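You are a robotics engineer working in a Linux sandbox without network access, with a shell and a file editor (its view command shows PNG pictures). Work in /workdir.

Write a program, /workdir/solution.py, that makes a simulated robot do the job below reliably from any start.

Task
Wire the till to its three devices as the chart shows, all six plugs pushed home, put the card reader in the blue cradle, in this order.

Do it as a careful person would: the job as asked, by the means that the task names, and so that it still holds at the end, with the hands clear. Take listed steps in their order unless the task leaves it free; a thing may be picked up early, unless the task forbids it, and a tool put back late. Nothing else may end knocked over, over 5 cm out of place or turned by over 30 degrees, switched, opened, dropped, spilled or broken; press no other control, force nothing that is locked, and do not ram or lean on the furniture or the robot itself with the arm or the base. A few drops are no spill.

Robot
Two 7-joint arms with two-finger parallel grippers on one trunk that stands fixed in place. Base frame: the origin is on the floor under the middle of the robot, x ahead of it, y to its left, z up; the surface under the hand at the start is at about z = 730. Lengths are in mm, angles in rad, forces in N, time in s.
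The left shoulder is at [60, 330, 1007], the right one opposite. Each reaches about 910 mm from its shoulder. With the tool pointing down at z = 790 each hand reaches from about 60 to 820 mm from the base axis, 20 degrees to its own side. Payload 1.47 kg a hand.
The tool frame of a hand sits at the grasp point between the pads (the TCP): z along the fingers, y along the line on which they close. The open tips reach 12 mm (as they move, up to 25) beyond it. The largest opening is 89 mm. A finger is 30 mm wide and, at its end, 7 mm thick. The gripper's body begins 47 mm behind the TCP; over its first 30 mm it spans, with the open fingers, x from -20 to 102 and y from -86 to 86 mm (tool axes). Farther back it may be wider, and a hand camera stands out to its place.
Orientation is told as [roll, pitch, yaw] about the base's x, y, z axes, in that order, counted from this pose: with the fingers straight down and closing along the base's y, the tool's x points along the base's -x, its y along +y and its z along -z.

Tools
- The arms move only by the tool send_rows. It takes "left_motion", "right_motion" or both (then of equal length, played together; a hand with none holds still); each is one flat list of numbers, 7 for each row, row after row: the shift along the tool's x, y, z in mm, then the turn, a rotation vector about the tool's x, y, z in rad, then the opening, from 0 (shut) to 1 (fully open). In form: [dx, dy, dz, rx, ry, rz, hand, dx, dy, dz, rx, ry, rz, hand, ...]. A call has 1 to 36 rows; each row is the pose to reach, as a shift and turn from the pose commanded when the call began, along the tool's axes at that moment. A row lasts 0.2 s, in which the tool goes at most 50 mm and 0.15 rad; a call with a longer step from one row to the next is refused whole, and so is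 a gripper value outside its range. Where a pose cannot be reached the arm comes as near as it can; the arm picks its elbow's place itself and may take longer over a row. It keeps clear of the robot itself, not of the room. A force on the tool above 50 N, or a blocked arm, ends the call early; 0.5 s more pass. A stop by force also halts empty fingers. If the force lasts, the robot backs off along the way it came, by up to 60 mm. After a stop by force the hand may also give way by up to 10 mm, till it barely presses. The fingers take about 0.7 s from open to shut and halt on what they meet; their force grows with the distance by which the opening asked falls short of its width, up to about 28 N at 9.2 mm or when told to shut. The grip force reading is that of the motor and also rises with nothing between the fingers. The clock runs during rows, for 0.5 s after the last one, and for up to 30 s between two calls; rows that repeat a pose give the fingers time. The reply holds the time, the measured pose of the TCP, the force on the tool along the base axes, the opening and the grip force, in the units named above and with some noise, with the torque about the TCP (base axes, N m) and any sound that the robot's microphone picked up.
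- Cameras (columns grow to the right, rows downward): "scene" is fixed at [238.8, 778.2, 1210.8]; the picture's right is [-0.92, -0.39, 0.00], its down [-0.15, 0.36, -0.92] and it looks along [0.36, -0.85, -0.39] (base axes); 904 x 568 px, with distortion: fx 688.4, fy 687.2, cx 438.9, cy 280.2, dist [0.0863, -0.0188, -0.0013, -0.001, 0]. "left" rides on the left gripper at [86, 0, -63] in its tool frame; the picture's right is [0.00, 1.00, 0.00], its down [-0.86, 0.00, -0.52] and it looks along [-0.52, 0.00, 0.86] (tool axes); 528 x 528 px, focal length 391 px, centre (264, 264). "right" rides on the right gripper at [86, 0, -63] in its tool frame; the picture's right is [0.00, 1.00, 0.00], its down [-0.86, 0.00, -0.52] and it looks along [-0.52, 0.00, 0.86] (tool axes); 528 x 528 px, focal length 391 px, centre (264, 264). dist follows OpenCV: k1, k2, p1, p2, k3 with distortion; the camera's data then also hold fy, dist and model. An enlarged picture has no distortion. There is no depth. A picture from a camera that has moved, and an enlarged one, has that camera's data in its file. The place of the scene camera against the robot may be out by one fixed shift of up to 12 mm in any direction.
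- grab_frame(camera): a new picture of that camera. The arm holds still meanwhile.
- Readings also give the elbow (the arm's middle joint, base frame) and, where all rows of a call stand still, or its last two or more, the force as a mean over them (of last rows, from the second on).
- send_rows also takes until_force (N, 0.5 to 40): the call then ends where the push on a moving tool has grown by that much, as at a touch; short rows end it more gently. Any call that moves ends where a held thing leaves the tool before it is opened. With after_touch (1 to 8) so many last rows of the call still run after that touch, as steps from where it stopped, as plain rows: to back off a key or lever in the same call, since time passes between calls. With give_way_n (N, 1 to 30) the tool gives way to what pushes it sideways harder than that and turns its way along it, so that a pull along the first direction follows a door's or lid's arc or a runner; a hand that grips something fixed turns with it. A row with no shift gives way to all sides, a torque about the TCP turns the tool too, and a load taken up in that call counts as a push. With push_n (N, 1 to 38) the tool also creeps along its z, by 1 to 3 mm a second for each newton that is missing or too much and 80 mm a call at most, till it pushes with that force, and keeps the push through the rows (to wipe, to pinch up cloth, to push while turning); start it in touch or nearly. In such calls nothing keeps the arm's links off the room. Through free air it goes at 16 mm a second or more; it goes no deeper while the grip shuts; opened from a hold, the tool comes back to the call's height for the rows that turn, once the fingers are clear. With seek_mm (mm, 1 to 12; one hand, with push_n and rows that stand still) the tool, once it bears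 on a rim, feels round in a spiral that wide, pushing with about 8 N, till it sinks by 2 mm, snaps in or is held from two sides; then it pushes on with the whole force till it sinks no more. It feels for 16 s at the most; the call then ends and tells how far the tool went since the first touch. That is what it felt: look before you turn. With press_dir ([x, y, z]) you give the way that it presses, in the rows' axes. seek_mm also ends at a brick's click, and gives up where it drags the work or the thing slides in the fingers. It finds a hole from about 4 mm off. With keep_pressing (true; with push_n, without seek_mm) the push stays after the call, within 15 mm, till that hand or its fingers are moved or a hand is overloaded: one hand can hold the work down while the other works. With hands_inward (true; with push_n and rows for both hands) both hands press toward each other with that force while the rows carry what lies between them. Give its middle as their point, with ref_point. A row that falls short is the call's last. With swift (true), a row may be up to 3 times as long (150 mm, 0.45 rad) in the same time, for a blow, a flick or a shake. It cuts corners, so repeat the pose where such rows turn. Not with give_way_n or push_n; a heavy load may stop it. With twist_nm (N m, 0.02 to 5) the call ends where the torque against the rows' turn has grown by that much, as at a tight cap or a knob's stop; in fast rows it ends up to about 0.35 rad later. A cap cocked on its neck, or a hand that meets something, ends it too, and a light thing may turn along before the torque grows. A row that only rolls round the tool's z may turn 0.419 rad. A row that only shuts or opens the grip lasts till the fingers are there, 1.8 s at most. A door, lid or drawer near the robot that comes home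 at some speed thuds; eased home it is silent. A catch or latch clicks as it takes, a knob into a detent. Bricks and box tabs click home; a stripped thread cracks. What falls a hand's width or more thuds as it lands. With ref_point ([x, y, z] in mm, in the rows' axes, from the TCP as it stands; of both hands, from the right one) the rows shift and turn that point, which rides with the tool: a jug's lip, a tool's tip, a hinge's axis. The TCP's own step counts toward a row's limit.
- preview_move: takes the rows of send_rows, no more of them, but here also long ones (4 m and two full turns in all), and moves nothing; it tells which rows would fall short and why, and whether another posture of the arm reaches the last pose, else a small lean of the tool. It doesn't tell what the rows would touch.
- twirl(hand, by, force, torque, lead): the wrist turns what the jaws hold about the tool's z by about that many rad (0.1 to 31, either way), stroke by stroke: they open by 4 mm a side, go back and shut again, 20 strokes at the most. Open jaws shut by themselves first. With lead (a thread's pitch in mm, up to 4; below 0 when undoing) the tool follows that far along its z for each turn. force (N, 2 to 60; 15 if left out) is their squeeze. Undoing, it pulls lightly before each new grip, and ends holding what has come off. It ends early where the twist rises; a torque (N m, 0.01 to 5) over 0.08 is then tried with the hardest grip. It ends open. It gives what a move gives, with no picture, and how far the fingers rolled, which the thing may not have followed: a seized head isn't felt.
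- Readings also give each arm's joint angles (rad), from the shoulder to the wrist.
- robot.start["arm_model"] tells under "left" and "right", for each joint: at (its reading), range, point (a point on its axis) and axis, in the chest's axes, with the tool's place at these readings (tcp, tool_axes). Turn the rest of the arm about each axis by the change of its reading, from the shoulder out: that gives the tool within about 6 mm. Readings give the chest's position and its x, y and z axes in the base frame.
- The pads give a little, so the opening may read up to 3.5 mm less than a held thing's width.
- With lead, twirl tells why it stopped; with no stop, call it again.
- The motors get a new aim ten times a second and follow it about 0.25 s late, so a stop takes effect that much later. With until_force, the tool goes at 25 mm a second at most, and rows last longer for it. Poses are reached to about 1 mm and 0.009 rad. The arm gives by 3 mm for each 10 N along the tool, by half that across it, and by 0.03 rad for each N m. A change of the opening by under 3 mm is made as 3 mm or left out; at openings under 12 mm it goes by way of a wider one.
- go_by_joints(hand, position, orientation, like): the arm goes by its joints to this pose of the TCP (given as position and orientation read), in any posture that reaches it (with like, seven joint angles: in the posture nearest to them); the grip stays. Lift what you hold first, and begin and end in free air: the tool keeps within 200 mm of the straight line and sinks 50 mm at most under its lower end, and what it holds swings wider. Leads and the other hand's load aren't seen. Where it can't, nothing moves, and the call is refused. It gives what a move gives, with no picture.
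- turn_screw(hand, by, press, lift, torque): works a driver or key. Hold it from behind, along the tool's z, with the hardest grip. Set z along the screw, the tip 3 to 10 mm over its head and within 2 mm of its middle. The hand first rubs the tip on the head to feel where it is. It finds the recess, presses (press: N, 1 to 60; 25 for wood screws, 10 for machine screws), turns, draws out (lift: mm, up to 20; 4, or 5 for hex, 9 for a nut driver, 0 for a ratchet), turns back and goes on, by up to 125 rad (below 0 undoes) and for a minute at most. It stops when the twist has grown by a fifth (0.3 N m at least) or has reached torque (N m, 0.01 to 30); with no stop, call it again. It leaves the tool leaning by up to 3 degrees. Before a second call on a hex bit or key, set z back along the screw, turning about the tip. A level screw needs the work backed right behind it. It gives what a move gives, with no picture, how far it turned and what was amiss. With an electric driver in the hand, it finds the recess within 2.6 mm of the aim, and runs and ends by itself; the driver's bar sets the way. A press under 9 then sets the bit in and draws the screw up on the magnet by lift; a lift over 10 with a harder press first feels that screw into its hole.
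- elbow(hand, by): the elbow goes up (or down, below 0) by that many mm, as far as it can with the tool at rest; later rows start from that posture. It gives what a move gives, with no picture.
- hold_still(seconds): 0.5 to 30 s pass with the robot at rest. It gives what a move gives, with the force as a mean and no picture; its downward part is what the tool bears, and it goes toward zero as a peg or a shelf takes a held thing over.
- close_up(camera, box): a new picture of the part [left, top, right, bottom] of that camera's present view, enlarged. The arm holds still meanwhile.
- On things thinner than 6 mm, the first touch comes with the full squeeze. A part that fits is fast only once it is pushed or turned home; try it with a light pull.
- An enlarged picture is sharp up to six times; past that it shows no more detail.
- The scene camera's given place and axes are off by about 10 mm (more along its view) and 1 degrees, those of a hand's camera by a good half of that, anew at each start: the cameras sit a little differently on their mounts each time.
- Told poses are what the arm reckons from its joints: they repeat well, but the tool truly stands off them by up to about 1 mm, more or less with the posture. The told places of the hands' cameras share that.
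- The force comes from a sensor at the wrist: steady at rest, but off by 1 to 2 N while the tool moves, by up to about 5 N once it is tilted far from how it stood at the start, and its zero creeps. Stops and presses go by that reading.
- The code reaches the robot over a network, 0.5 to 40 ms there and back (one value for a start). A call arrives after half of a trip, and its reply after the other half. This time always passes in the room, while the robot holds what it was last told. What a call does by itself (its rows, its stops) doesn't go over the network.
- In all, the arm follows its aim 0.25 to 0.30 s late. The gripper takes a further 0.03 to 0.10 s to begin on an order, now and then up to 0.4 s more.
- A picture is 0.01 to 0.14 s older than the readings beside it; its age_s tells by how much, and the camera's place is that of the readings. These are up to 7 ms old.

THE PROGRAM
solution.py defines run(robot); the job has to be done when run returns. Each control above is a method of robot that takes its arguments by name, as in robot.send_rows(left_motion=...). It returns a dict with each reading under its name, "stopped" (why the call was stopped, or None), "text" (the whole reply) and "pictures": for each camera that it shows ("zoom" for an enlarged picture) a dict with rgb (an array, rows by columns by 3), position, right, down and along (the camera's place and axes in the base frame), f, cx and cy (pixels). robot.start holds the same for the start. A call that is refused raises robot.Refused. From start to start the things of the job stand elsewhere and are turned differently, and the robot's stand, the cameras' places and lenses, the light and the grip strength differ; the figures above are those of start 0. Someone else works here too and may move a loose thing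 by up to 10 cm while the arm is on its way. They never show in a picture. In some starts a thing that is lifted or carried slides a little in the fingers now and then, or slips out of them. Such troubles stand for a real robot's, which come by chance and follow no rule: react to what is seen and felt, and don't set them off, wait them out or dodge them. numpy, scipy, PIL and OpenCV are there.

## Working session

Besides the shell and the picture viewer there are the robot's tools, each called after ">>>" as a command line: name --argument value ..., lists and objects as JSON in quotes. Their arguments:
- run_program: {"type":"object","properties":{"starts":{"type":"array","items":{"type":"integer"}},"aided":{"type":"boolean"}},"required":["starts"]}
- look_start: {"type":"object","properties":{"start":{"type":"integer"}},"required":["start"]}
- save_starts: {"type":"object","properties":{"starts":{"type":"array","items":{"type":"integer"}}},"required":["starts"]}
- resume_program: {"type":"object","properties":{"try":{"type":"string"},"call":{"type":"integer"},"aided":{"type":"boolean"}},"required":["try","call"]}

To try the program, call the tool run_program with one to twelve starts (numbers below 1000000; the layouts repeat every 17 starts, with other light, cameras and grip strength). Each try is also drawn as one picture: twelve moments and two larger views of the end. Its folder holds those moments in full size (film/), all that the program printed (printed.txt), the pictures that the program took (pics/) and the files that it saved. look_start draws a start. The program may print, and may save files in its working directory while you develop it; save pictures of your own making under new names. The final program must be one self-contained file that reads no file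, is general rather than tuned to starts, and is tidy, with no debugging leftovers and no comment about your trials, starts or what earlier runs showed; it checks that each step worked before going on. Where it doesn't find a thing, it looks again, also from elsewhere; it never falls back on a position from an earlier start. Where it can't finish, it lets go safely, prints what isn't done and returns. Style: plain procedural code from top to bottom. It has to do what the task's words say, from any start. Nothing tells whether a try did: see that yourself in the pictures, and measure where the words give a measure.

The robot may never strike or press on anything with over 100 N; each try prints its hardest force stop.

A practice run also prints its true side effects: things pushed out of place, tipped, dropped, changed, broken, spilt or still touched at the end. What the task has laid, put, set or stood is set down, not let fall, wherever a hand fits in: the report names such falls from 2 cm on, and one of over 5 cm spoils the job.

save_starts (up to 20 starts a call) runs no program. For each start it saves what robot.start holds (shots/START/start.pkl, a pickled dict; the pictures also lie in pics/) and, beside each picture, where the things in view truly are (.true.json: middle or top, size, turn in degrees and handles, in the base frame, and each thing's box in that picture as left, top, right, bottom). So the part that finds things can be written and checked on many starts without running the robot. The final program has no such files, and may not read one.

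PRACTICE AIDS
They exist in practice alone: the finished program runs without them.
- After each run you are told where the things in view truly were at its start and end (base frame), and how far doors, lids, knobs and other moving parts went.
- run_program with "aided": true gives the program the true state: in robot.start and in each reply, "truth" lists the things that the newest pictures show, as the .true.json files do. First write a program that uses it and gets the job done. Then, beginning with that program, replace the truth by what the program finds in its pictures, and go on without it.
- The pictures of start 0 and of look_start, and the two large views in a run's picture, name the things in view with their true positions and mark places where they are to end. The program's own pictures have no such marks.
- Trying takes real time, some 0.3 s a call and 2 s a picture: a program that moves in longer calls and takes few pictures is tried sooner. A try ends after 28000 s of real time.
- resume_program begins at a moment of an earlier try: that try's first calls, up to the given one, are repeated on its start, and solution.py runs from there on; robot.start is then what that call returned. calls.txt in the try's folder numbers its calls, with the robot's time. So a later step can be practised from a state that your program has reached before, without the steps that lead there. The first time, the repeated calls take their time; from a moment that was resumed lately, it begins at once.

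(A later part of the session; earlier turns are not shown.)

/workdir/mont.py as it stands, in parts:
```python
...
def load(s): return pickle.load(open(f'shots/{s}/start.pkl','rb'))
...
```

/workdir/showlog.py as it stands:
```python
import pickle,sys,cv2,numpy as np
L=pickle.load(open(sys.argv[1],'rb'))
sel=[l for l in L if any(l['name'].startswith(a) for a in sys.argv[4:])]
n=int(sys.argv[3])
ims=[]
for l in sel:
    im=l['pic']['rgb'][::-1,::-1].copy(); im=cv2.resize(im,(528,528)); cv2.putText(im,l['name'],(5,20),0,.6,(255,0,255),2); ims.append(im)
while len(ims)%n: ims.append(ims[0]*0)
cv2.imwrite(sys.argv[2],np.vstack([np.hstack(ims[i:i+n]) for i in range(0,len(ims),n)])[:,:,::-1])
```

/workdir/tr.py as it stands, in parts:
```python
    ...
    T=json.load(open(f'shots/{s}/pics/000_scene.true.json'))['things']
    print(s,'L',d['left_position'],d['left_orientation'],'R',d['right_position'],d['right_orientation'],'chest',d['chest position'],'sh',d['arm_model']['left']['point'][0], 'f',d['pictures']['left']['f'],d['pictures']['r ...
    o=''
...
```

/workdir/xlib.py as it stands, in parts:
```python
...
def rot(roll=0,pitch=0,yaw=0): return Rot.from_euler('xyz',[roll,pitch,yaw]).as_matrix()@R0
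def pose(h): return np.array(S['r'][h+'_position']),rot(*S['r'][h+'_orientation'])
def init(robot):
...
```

>>> run_program --starts '[0]'

```text
start 0: the program ran to its end; ended at 108 s after 75 calls; force stops 0; side effects: none; picture: runs/003_start0/film.png
truly, at the start (base frame, mm): blue lead middle [467.0, 225.0, 733.0]; blue plug middle [561.0, 318.0, 737.0], turned -88.0 degrees; blue plug middle [566.0, 138.0, 737.0], turned -88.0 degrees; yellow lead middle [422.0, 53.0, 734.0]; yellow plug middle [501.0, 181.0, 738.0], turned -79.0 degrees; yellow plug middle [544.0, -35.0, 737.0], turned -79.0 degrees; red lead middle [442.0, -166.0, 733.0]; red plug middle [568.0, -125.0, 737.0], turned -115.0 degrees; red plug middle [491.0, -288.0, 737.0], turned -115.0 degrees; card reader middle [613.0, -397.0, 744.0], turned -63.0 degrees; blue cradle top [743.0, -165.0, 760.0], turned -90.0 degrees
truly, at the end (base frame, mm): blue lead middle [467.0, 225.0, 733.0]; blue plug middle [561.0, 318.0, 737.0], turned -88.0 degrees; blue plug middle [566.0, 138.0, 737.0], turned -88.0 degrees; yellow lead middle [422.0, 53.0, 734.0]; yellow plug middle [501.0, 181.0, 738.0], turned -79.0 degrees; yellow plug middle [544.0, -35.0, 737.0], turned -79.0 degrees; red lead middle [442.0, -166.0, 733.0]; red plug middle [568.0, -125.0, 737.0], turned -115.0 degrees; red plug middle [491.0, -288.0, 737.0], turned -115.0 degrees; card reader middle [613.0, -397.0, 744.0], turned -63.0 degrees; blue cradle top [743.0, -165.0, 760.0], turned -90.0 degrees; wiring chart middle [956.0, 78.0, 863.0], turned -88.0 degrees; party whistle pack middle [613.0, -540.0, 787.0], turned -88.0 degrees
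6.8 p=[520.0, 200.3, 950.0] o=[0.003, -0.002, 2.023] F=[0.1, -0.1, 0.4] T=[0.02, 0.01, -0.01] w=88.9 g=0.1 stop=None pics [] 3.1
shot grip (571, 904, 3) 1319.0 515.5 451.3 1.6 
left move [520.  200.3 950. ] 1 t=89.0 p=[520.0, 200.3, 950.0] o=[0.003, -0.002, 2.023] F=[0.0, -0.1, 0.5] T=[0.03, 0.0, -0.01] w=19.2 g=0.1 stop=None pics [] 1.7
shot grip (571, 904, 3) 1319.0 515.5 451.3 1.4 
left goj [ 330  540 1060] 0.38 [-0.47 -0.47 -0.15  2.22 -0.07  1.39  2.55] [-0.483, -0.473, -0.141, 2.218, -0.065, 1.393, 2.543] t=93.7 p=[329.5, 540.2, 1060.1] o=[-0.002, 0.0, 0.0] F=[0.4, 0.2, 0.4] T=[-0.02, 0.07, -0.01] w=19.2 g=0.0 stop=None 0.1 5.0
right goj [ 620.9 -383.   926.3] 0.19 [ 0.12  0.23 -0.38  1.98  0.74  0.85  1.56] [0.115, 0.234, -0.37, 1.981, 0.74, 0.85, 1.557] t=95.6 p=[620.8, -383.7, 925.9] o=[0.002, -0.503, 0.873] F=[-0.2, -0.5, -0.1] T=[0.05, -0.04, 0.01] w=88.9 g=0.0 stop=None 0.1 2.9
right move [ 620.8 -383.7  925.9] 1 t=96.6 p=[620.8, -383.5, 926.2] o=[0.0, -0.505, 0.873] F=[-0.4, -0.4, 0.0] T=[0.04, -0.06, 0.0] w=88.9 g=0.0 stop=None pics [] 0.9
shot geo (528, 528, 3) 391.0 264.0 264.0 0.9 
right goj [ 620.9 -147.   926.3] 0.46 [ 0.74  0.37 -0.31  1.78 -0.47  0.93 -1.54] [0.689, 0.368, -0.251, 1.78, -0.499, 0.941, -1.525] t=100.9 p=[620.4, -146.8, 925.9] o=[-0.002, -0.503, -0.869] F=[0.1, 0.1, -0.2] T=[-0.03, 0.01, -0.02] w=88.9 g=0.1 stop=None 0.1 4.1
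right move [ 620.4 -146.8  925.9] 1 t=101.9 p=[620.4, -146.9, 926.0] o=[0.0, -0.503, -0.871] F=[0.2, -0.2, -0.2] T=[0.02, 0.01, 0.0] w=88.9 g=0.1 stop=None pics [] 1.9
shot geo (528, 528, 3) 391.0 264.0 264.0 0.9 
REFUSED it found no way there; nothing moved
right move [ 740.7 -200.   926.7] 9 t=104.4 p=[714.4, -188.0, 926.3] o=[-0.058, 0.112, -0.194] F=[0.1, 0.4, 0.0] T=[-0.08, 0.03, 0.01] w=88.9 g=0.0 stop=None pics [] 3.0
right move [ 714.4 -188.   926.3] 1 t=105.4 p=[714.3, -188.0, 926.8] o=[-0.059, 0.11, -0.196] F=[0.1, 0.2, 0.3] T=[-0.02, 0.0, 0.0] w=88.9 g=0.0 stop=None pics [] 1.1
shot geo (528, 528, 3) 391.0 264.0 264.0 1.1 
right goj [ 687.5 -118.4  910.1] 0.14 [ 0.56  0.68 -0.29  1.3   0.05  1.11 -2.12] [0.543, 0.67, -0.257, 1.304, 0.03, 1.103, -2.107] t=107.3 p=[687.1, -118.4, 909.9] o=[0.002, -0.154, -0.7] F=[0.0, 0.2, -0.1] T=[-0.04, 0.02, 0.0] w=88.9 g=0.1 stop=None 0.1 2.5
right move [ 687.1 -118.4  909.9] 1 t=108.2 p=[687.2, -118.1, 909.8] o=[0.002, -0.154, -0.698] F=[0.1, 0.1, 0.2] T=[-0.02, 0.02, 0.0] w=88.9 g=0.0 stop=None pics [] 2.0
shot geo (528, 528, 3) 391.0 264.0 264.0 0.8
```

```bash
cd /workdir; grep -E "goj|REF" runs/003_start0/printed.txt | sed 's/F=.*stop//' | cut -c1-220 | head -18; python3 showlog.py runs/003_start0/log.pkl v/a.png 4 sw geo
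python3 - <<'E'
import pickle,cv2,numpy as np
exec(open('xlib.py').read())
L=[l for l in pickle.load(open('runs/003_start0/log.pkl','rb')) if l['name']=='grip']
ims=[]
for k,l in enumerate(L):
    P=l['pic']; p=np.array(l['last']['left_position']); R=rot(*l['last']['left_orientation'])
    # resample on the plane through the TCP
    a=np.arange(-150,150,.6); z=np.arange(-200,50,.6)
    A,Z=np.meshgrid(a,z); ax=R[:,0] if k<2 else R[:,1]
    X=p+A[...,None]*ax+Z[...,None]*R[:,2]
    d=X-P['position']; w=d@P['along']
    im=cv2.remap(P['rgb'],(P['cx']+P['f']*(d@P['right'])/w).astype('f4'),(P['cy']+P['f']*(d@P['down'])/w).astype('f4'),cv2.INTER_CUBIC)
    for g in range(-140,150,20):
        u=int((g+150)/.6); cv2.line(im,(u,0),(u,8),(255,0,0)); im[::4,u]=(255,0,0) if g==0 else (0,200,0); cv2.putText(im,str(g),(u-12,20),0,.3,(255,0,0))
    for g in range(-180,50,20):
        v=int((g+200)/.6); im[v,::4]=(255,0,0) if g==0 else (0,200,0); cv2.putText(im,str(g),(0,v),0,.35,(255,0,0))
    ims.append(im)
cv2.imwrite('v/b.png',cv2.resize(np.vstack([np.hstack(ims[:2]),np.hstack(ims[2:])]),None,fx=1.5,fy=1.5)[:,:,::-1])
E
```

```text
left goj [ 330  540 1060] 0.38 [-0.47 -0.47 -0.15  2.22 -0.07  1.39  2.55] [-0.51, -0.475, -0.122, 2.222, -0.052, 1.389, 2.527] t=6.7 p=[329.4, 540.0, 1060.3] o=[-0.002, -0.005, -0.005] =None 0.1 6.8
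right goj [ 517.  -330.   952.2] 0.56 [ 1.16 -0.54 -1.1   2.42 -0.77  0.73 -2.58] [1.14, -0.527, -1.084, 2.426, -0.754, 0.726, -2.597] t=8.7 p=[516.6, -329.9, 952.2] o=[-0.002, -0.363, 0.003] =None 0.2 3.1
right goj [ 592.4 -214.5 1008.5] 0.14 [ 0.31  0.22 -0.11  1.65  0.02  1.26 -2.59] [0.305, 0.225, -0.099, 1.646, 0.012, 1.264, -2.587] t=11.8 p=[592.2, -214.1, 1008.6] o=[-0.004, -0.014, -0.349] =None 0.1 2.5
right goj [ 538.6 -231.2  934.3] 0.7 [ 1.71 -0.93 -1.36  2.32 -1.18  0.94 -2.55] [1.705, -0.895, -1.363, 2.323, -1.161, 0.909, -2.562] t=15.5 p=[538.7, -230.9, 933.9] o=[-0.004, -0.4, 0.388] =None 0.2 3.0
right goj [567.3 -87.2 976.4] 0.47 [-0.26  0.27  0.8   1.81 -0.29  1.02 -2.63] [-0.243, 0.265, 0.782, 1.806, -0.284, 1.014, -2.634] t=19.8 p=[567.8, -86.9, 976.6] o=[0.002, -0.155, 0.136] =None 0.2 4.1
right goj [515.5 -33.5 939.6] 0.55 [ 0.29  0.04  0.3   2.24 -0.26  0.46 -2.69] [0.239, 0.042, 0.356, 2.236, -0.272, 0.461, -2.676] t=22.4 p=[515.7, -33.8, 939.5] o=[-0.002, -0.433, 0.346] =None 0.2 1.8
right goj [519.3   5.5 946. ] 0.09 [ 0.9   0.22 -0.17  1.92 -0.41  0.85 -1.84] [0.871, 0.216, -0.143, 1.918, -0.422, 0.846, -1.838] t=25.2 p=[519.4, 5.1, 945.9] o=[0.002, -0.4, -0.314] =None 0.1 1.8
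right goj [ 330 -540 1060] 0.38 [-0.88 -0.47  0.17  2.22  0.08  1.39  2.4 ] [-0.874, -0.476, 0.168, 2.22, 0.077, 1.391, 2.405] t=31.8 p=[329.9, -539.9, 1059.8] o=[-0.002, -0.002, -0.002] =None 0.1 6.5
left goj [517.  430.  952.2] 0.35 [-0.87 -0.25  0.62  2.41  0.41  0.61  2.6 ] [-0.89, -0.246, 0.637, 2.412, 0.408, 0.614, 2.602] t=33.6 p=[516.5, 429.6, 951.4] o=[-0.002, -0.358, 0.0] =None 0.2 2.9
left goj [ 592.4  314.5 1008.5] 0.78 [-0.59  0.23  0.7   1.7  -0.16  1.25 -2.65] [-0.562, 0.218, 0.66, 1.705, -0.143, 1.25, -2.66] t=41.4 p=[592.7, 314.4, 1008.8] o=[-0.003, -0.016, 0.353] =None 0.1 6.4
left goj [538.6 331.2 934.3] 0.47 [ 0.29 -0.15 -0.33  2.43  0.24  0.5   2.52] [0.202, -0.141, -0.243, 2.423, 0.267, 0.508, 2.506] t=49.1 p=[538.8, 331.2, 934.2] o=[-0.004, -0.396, -0.38] =None 0.1 7.4
left goj [567.3 187.2 976.4] 1.08 [-1.03  0.48  1.5   1.94 -0.6   1.08 -2.59] [-1.028, 0.482, 1.503, 1.934, -0.595, 1.086, -2.587] t=56.7 p=[567.3, 187.3, 976.2] o=[-0.003, -0.152, -0.136] =None 0.2 7.5
left goj [515.5 133.5 939.6] 0.65 [ 1.64 -0.32 -1.22  2.38 -0.67  0.51 -2.59] [1.623, -0.309, -1.203, 2.386, -0.654, 0.51, -2.597] t=61.7 p=[515.5, 133.6, 939.7] o=[0.006, -0.431, -0.349] =None 0.2 4.8
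left goj [519.3  94.5 946. ] 0.01 [ 0.55  0.02  0.02  2.17 -0.46  0.74 -1.95] [0.763, 0.019, -0.195, 2.173, -0.447, 0.738, -1.96] t=65.0 p=[519.1, 94.7, 946.6] o=[-0.006, -0.395, 0.314] =None 0.1 2.5
left goj [ 330  540 1060] 0.38 [-0.47 -0.47 -0.15  2.22 -0.07  1.39  2.55] [-0.499, -0.473, -0.129, 2.218, -0.056, 1.391, 2.536] t=71.8 p=[329.9, 540.0, 1060.1] o=[-0.002, -0.003, -0.002] =None 0.1 5.5
left goj [520. 200. 950.] 0.3 [ 0.27  0.05  0.01  2.04 -0.    1.06 -2.41] [0.215, 0.045, 0.063, 2.04, -0.007, 1.056, -2.409] t=78.2 p=[519.8, 199.8, 949.6] o=[0.002, -0.002, 0.452] =None 0.1 7.3
left goj [520. 200. 950.] 0.26 [ 0.78  0.05 -0.51  2.04  0.03  1.06 -0.86] [0.548, 0.049, -0.278, 2.035, 0.017, 1.063, -0.857] t=84.6 p=[520.1, 200.3, 950.1] o=[0.003, -0.002, 2.023] =None 0.1 2.2
left goj [ 330  540 1060] 0.38 [-0.47 -0.47 -0.15  2.22 -0.07  1.39  2.55] [-0.483, -0.473, -0.141, 2.218, -0.065, 1.393, 2.543] t=93.7 p=[329.5, 540.2, 1060.1] o=[-0.002, 0.0, 0.0] =None 0.1 5.0
```

View /workdir/v/a.png

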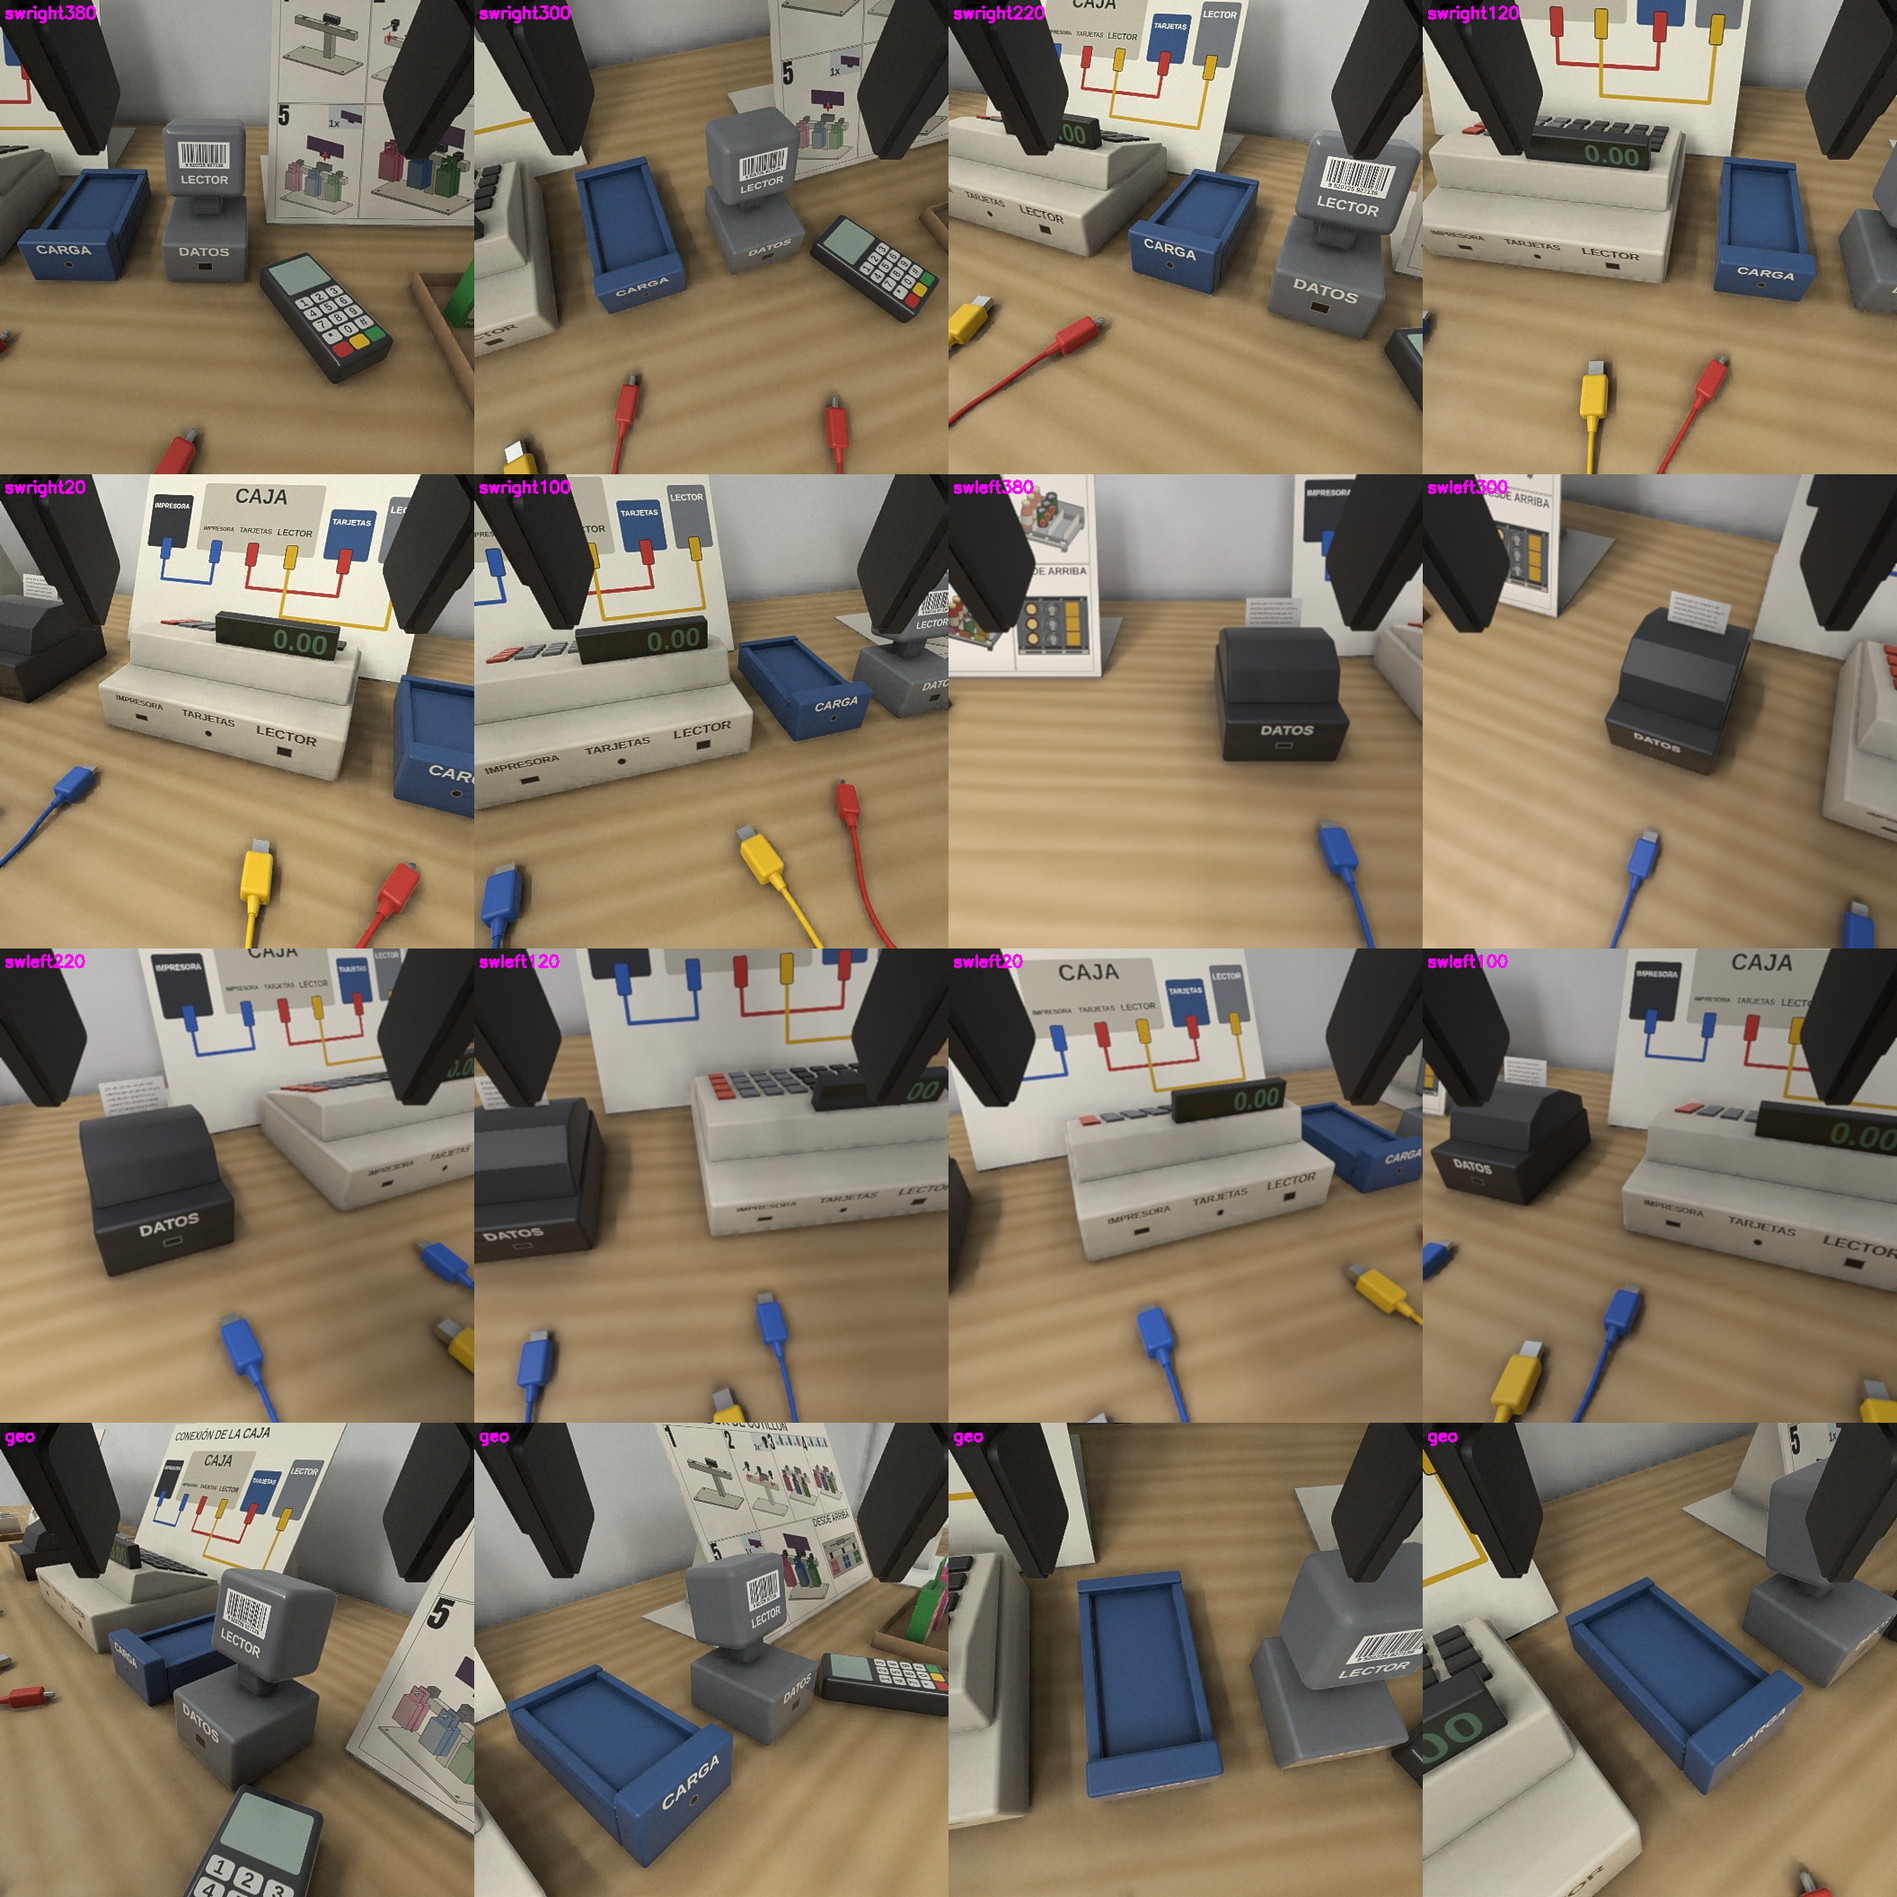

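View /workdir/v/b.png

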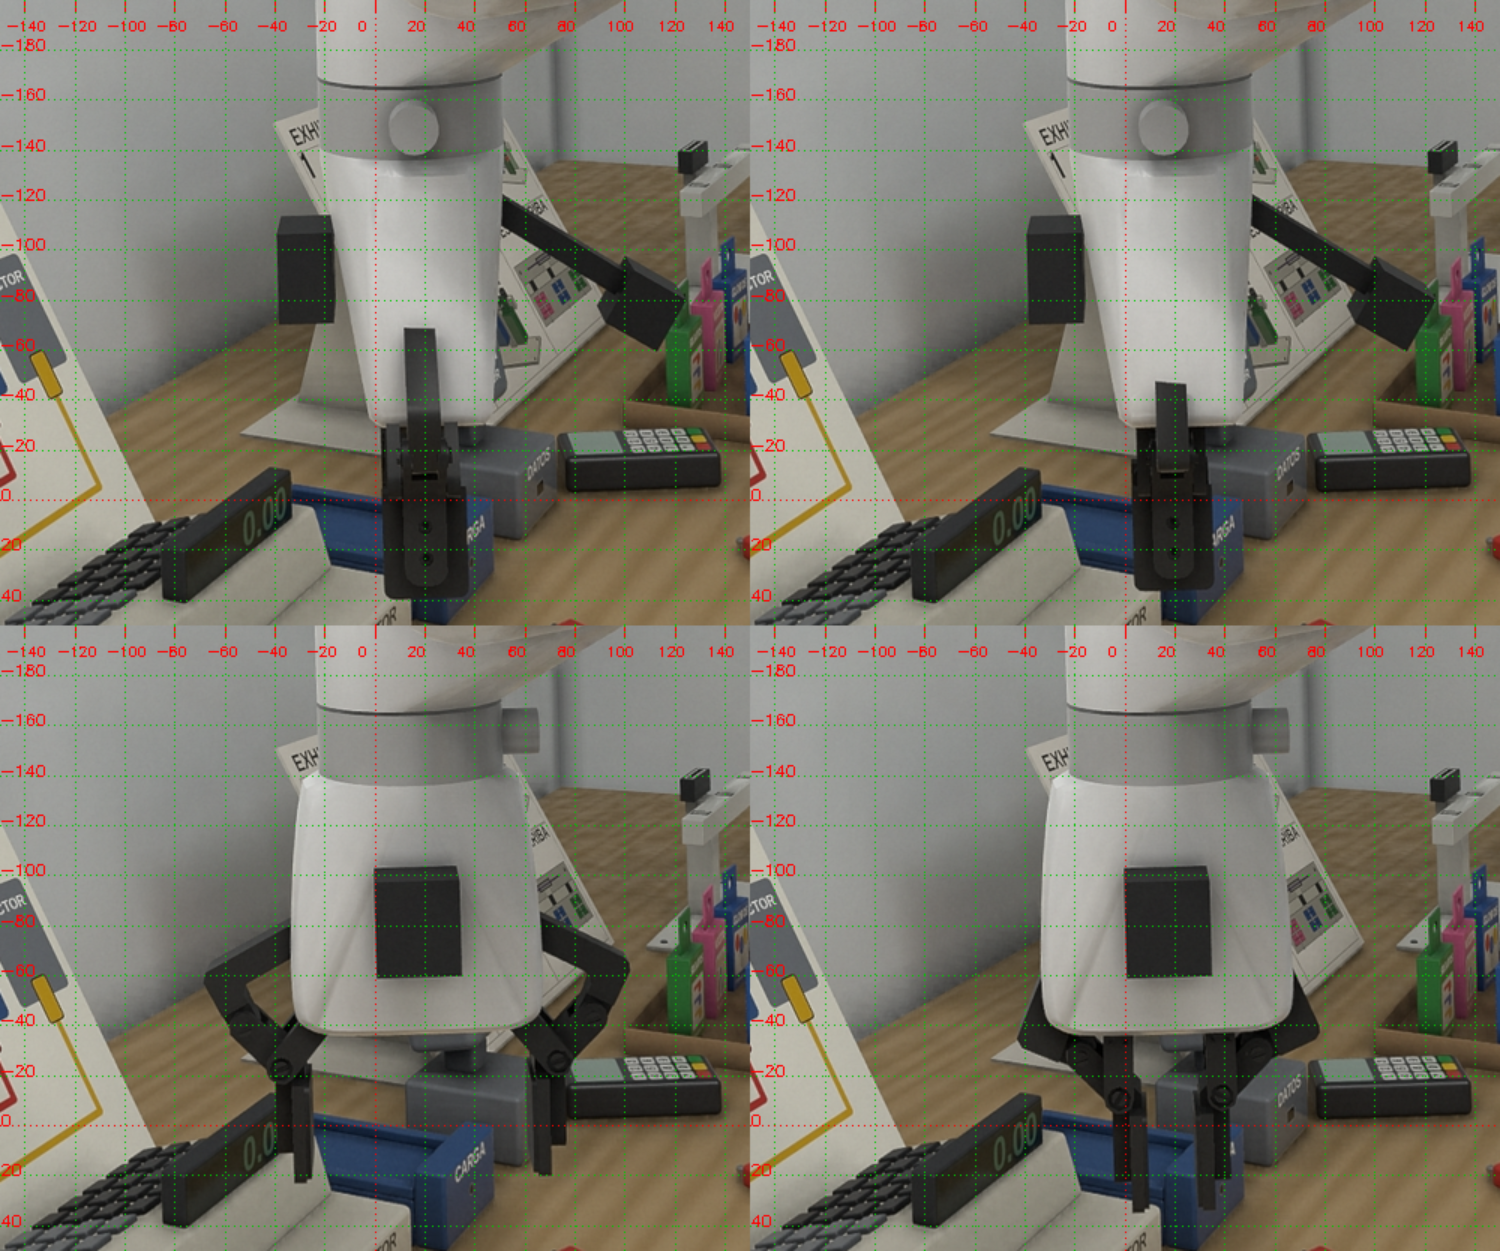

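```bash
cd /workdir; cat > cal.py <<'E'
import pickle,sys,time
exec(open('xlib.py').read()); exec(open('kin.py').read())
CAM_T=np.array([86,0,-63.]); CAM_R=np.array([[0,1,0],[-.8556,0,-.5177],[-.5177,0,.8556]]).T
def camR(P):
    u,_,v=np.linalg.svd(np.array([P['right'],P['down'],P['along']]).T); return u@v
def corrected(P,c):
    R=camR(P); return P['position']+R@c[:3], R@cv2.Rodrigues(c[3:6]*1e-3)[0]
def feats(P):
    g=cv2.cvtColor(P['rgb'],cv2.COLOR_RGB2GRAY)
    m=np.full(g.shape,255,np.uint8); m[330:,:165]=0; m[330:,365:]=0
    k,d=cv2.SIFT_create(contrastThreshold=0.02,enable_precise_upscale=True).detectAndCompute(g,m)
    uv=np.array([a.pt for a in k]); d=np.sqrt(d/d.sum(1,keepdims=True))
    return np.c_[(uv-[P['cx']-.5,P['cy']-.5])/P['f'],np.ones(len(uv))],d
def calibrate(Ps,verbose=True):
    F=[feats(P) for P in Ps]; pairs=[]
    for i in range(len(Ps)):
        for j in range(i):
            m=cv2.BFMatcher().knnMatch(F[i][1],F[j][1],k=2)
            m=[(a.queryIdx,a.trainIdx) for a,b in m if a.distance<.8*b.distance]
            if len(m)>=8: m=np.array(m); pairs.append((i,j,F[i][0][m[:,0]],F[j][0][m[:,1]]))
    def res(c):
        C=[corrected(P,c) for P in Ps]; out=[]
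        for i,j,a,b in pairs:
            ra=a@C[i][1].T; rb=b@C[j][1].T; t=C[j][0]-C[i][0]
            na=np.cross(t,ra); nb=np.cross(t,rb)
            out.append(391*np.sum(na*rb,1)/np.sqrt(np.sum((na@C[j][1])[:,:2]**2,1)+np.sum((nb@C[i][1])[:,:2]**2,1)))
        return np.r_[np.concatenate(out),c[:3]/30,c[3:]/50]
    c=np.zeros(6)
    for fs in (4,1.5,.5,.3):
        s=least_squares(res,c,loss='cauchy',f_scale=fs); c=s.x
    r=res(c)[:-6]; inl=np.abs(r)<1
    if verbose:
        cov=np.linalg.inv(s.jac.T@s.jac)*np.var(r[inl])
        print(len(r),inl.sum(),round(r[inl].std(),2),'c',c.round(2),'sd',np.sqrt(np.diag(cov)).round(2))
    return c
if __name__=='__main__':
    L=pickle.load(open(sys.argv[1],'rb'))
    for h in ('left','right'):
        for n in ('sv','sw'):
            t=time.time(); Ps=[l['pic'] for l in L if l['name'].startswith(n+h)]; print(h,n,end=' '); calibrate(Ps)
        for k in range(6): calibrate(Ps[:k]+Ps[k+1:])
    calibrate(Ps+[l['pic'] for l in L if l['name']=='geo'])
    L2=pickle.load(open('runs/002_start0/log.pkl','rb'))
    for h in ('left','right'):
        calibrate([l['pic'] for l in L if l['name'].startswith('sw'+h)]+[l['pic'] for l in L2 if l['hand']==h and 'z' not in l['name']])
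E
time python3 cal.py runs/003_start0/log.pkl
```

```text
left sv 1013 396 0.4 c [-2.29  0.54  5.65 -4.43  7.53  1.77] sd [0.4  0.62 0.39 1.45 1.11 0.48]
left sw 1042 402 0.38 c [-2.14  0.81  6.69 -3.4   7.58  0.42] sd [0.36 0.64 0.34 1.57 1.04 0.5 ]
768 320 0.38 c [-2.17  0.67  7.16 -3.48  7.82 -0.56] sd [0.4  0.72 0.53 1.71 1.25 0.74]
824 322 0.37 c [-1.91  0.66  6.85 -3.03  7.19  0.23] sd [0.4  0.73 0.55 1.72 1.23 0.6 ]
615 203 0.35 c [-2.71  1.1   6.64 -0.94  8.89  1.54] sd [0.46 0.68 0.35 1.96 1.32 0.72]
662 252 0.37 c [-1.71  2.24  7.21 -1.8   7.09  0.17] sd [0.48 0.96 0.46 1.98 1.35 0.62]
624 272 0.37 c [-2.96  0.66  6.76 -3.29  9.66  1.16] sd [0.5  0.89 0.41 2.3  1.37 0.66]
675 239 0.39 c [-1.74  0.35  6.88 -4.7   5.8   0.41] sd [0.45 1.72 0.79 3.49 1.7  1.09]
right sv 833 374 0.41 c [  3.96  -1.73  -5.14   1.79   2.4  -13.03] sd [0.49 0.77 0.36 1.42 1.38 0.53]
right sw 808 330 0.43 c [  4.85  -1.78  -4.94   2.65   0.4  -12.66] sd [0.49 0.92 0.46 1.72 1.36 0.57]
608 244 0.41 c [  3.86  -1.21  -5.23   5.3    2.74 -14.37] sd [0.52 0.88 0.51 1.85 1.52 0.76]
603 262 0.4 c [  5.32  -3.13  -4.87   1.32  -1.2  -12.97] sd [0.49 0.87 0.48 1.78 1.33 0.59]
481 186 0.41 c [  4.15  -1.68  -5.16   5.37   1.54 -13.5 ] sd [0.64 0.99 0.49 1.86 2.09 0.89]
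513 220 0.39 c [  4.19  -0.46  -4.87   2.43   1.12 -12.37] sd [0.55 0.99 0.53 1.67 1.52 0.59]
502 201 0.44 c [  5.37  -0.36  -5.65   5.19   1.45 -11.49] sd [0.66 0.96 0.6  2.06 1.83 0.65]
525 213 0.41 c [  6.27  -2.2   -3.7    4.32   3.76 -14.06] sd [0.62 1.22 0.58 2.26 1.49 0.78]
1542 528 0.45 c [  4.02  -0.95  -4.61   4.35   2.19 -12.79] sd [0.29 0.47 0.26 0.93 0.83 0.51]
2218 932 0.38 c [-2.33  1.3   6.81 -2.73  7.55  0.83] sd [0.16 0.25 0.13 0.5  0.38 0.24]
2635 1048 0.45 c [  3.4   -1.41  -5.05   1.73   5.01 -14.07] sd [0.13 0.2  0.13 0.55 0.41 0.3 ]
real	0m8.961s
user	0m10.527s
sys	0m1.593s
```

```bash
cd /workdir; cat > geo.py <<'E'
__name__='x'
exec(open('cal.py').read())
L=pickle.load(open('runs/003_start0/log.pkl','rb')); L2=pickle.load(open('runs/002_start0/log.pkl','rb'))
C={'right':np.array([3.4,-1.41,-5.05,1.73,5.01,-14.07]),'left':np.array([-2.33,1.3,6.81,-2.73,7.55,0.83])}
def rect(l,o,a,b,na,nb,s,grid=10):
    P=l['pic']; t,R=corrected(P,C[l['hand']])
    A,B=np.meshgrid(np.arange(0,na,s),np.arange(0,nb,s))
    X=np.array(o,float)+A[...,None]*np.array(a)+B[...,None]*np.array(b); d=(X-t)@R
    im=cv2.remap(P['rgb'],(P['cx']-.5+P['f']*d[...,0]/d[...,2]).astype('f4'),(P['cy']-.5+P['f']*d[...,1]/d[...,2]).astype('f4'),cv2.INTER_CUBIC)
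    if grid:
        ia=np.argmax(np.abs(a)); ib=np.argmax(np.abs(b))
        for g in np.arange(0,na,grid):
            u=int(round(g/s)); im[::5,u]=(0,255,0); cv2.putText(im,'%g'%(o[ia]+g*a[ia]),(u,10),0,.33,(255,0,255))
        for g in np.arange(0,nb,grid):
            v=int(round(g/s)); im[v,::5]=(0,255,0); cv2.putText(im,'%g'%(o[ib]+g*b[ib]),(0,v),0,.33,(255,0,255))
    return im
def ray(l,u,v):
    P=l['pic']; t,R=corrected(P,C[l['hand']]); d=R@[(u-P['cx'])/P['f'],(v-P['cy'])/P['f'],1]; return t,d/np.linalg.norm(d)
def tri(rs):
    A=sum(np.eye(3)-np.outer(d,d) for t,d in rs); b=sum((np.eye(3)-np.outer(d,d))@t for t,d in rs)
    X=np.linalg.solve(A,b); return X.round(2),[round(np.linalg.norm(np.cross(X-t,d)),2) for t,d in rs]
N={l['name']:l for l in L2 if 'sock' in l['name']}
G=[l for l in L if l['name']=='geo']
E
python3 - <<'E'
exec(open('/workdir/geo.py').read())
def cen(l,u,v,r=12):
    g=l['pic']['rgb'].astype(float).max(2); u=int(527-u);v=int(527-v)
    w=g[v-r:v+r+1,u-r:u+r+1]; m=w<(w.min()+ .35*(np.median(np.r_[w[0],w[-1]])-w.min()))
    n,lab=cv2.connectedComponents(m.astype('u1')); m=lab==lab[r,r]
    yy,xx=np.nonzero(m); return ray(l,xx.mean()+u-r+.5,yy.mean()+v-r+.5)
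print('cradle',tri([cen(N['sock-275'],46,265),cen(N['sock-165'],270,264),cen(N['sock-70'],472,270)]))
print('till round',tri([cen(N['sock20'],196,273),cen(N['sock110'],394,275)]))
print('till flat',tri([cen(N['sock20'],32,273,22),cen(N['sock110'],229,275,22)]))
ims=[rect(N['sock-275'],[655,-230,780],[0,-1,0],[0,0,-1],110,56,.16),rect(N['sock-165'],[655,-110,780],[0,-1,0],[0,0,-1],110,56,.16),rect(N['sock-70'],[655,40,780],[0,-1,0],[0,0,-1],110,56,.16),rect(N['sock320'],[655,380,780],[0,-1,0],[0,0,-1],110,56,.16)]
cv2.imwrite('/workdir/v/a.png',np.vstack([np.hstack(ims[:2]),np.hstack(ims[2:])])[:,:,::-1])
E
```

```text
cradle (array([ 653.38, -164.89,  754.14]), [np.float64(0.16), np.float64(0.31), np.float64(0.15)])
till round (array([655.69,  50.16, 753.76]), [np.float64(0.04), np.float64(0.04)])
till flat (array([655.68, 125.65, 753.94]), [np.float64(0.03), np.float64(0.03)])
```

View /workdir/v/a.png

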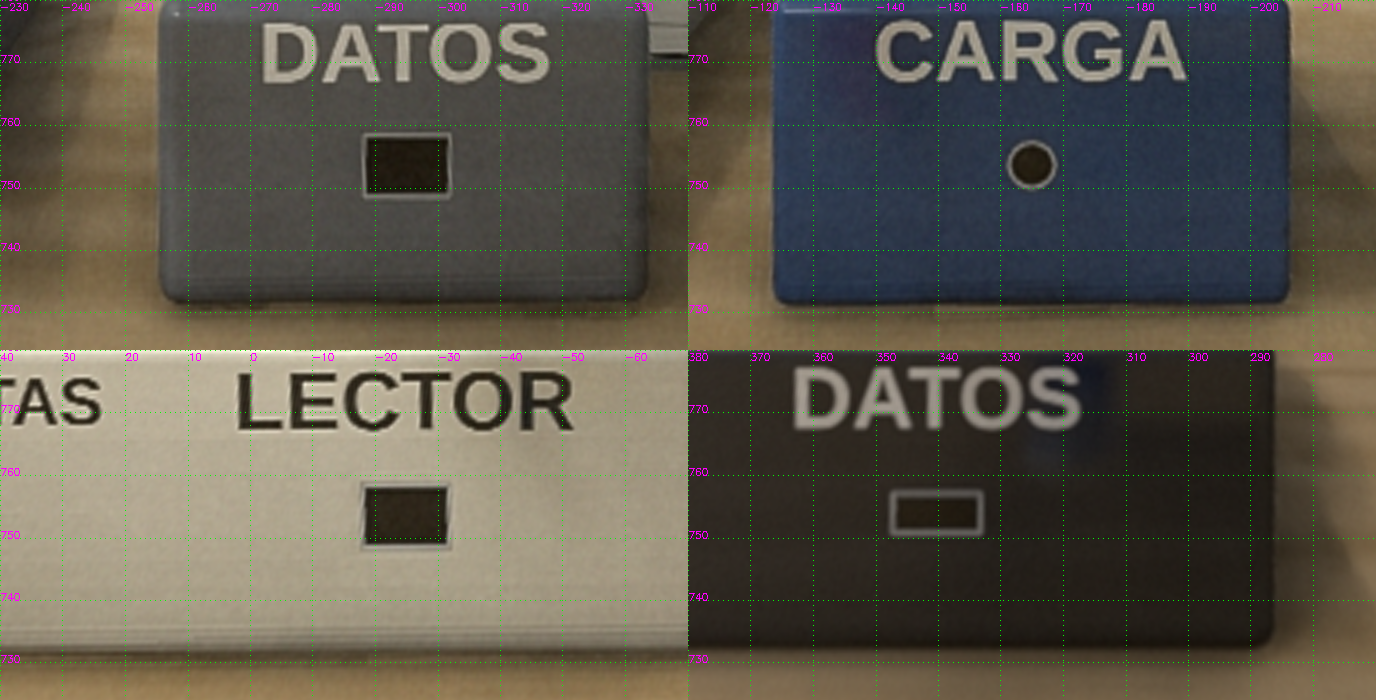

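```bash
cd /workdir; python3 - <<'E'
exec(open('/workdir/geo.py').read())
sw=[l for l in L if l['name'].startswith('swright')]
ims=[rect(G[2],[840,-110,760],[0,-1,0],[-1,0,0],110,200,.3),rect(G[2],[840,-110,770],[0,-1,0],[-1,0,0],110,200,.3),rect(G[3],[840,-110,770],[0,-1,0],[-1,0,0],110,200,.3),
 rect(G[1],[640,-261,920],[1,0,0],[0,0,-1],130,200,.3),rect(G[0],[640,-329,920],[1,0,0],[0,0,-1],130,200,.3)]
ims2=[rect(G[3],[640,-124,800],[1,0,0],[0,0,-1],190,80,.3),rect(sw[4],[640,-60,880],[1,0,0],[0,0,-1],190,160,.6)]
a=np.hstack(ims); b=np.hstack([cv2.resize(i,(i.shape[1]*267//i.shape[0],267)) for i in ims2]); b=np.pad(b,((0,0),(0,a.shape[1]-b.shape[1]),(0,0)))
cv2.imwrite('/workdir/v/a.png',np.clip(np.vstack([a,b])[:,:,::-1]*1.4,0,255))
E
```

```text
[ WARN:0@0.322] global loadsave.cpp:1063 imwrite_ Unsupported depth image for selected encoder is fallbacked to CV_8U.
```

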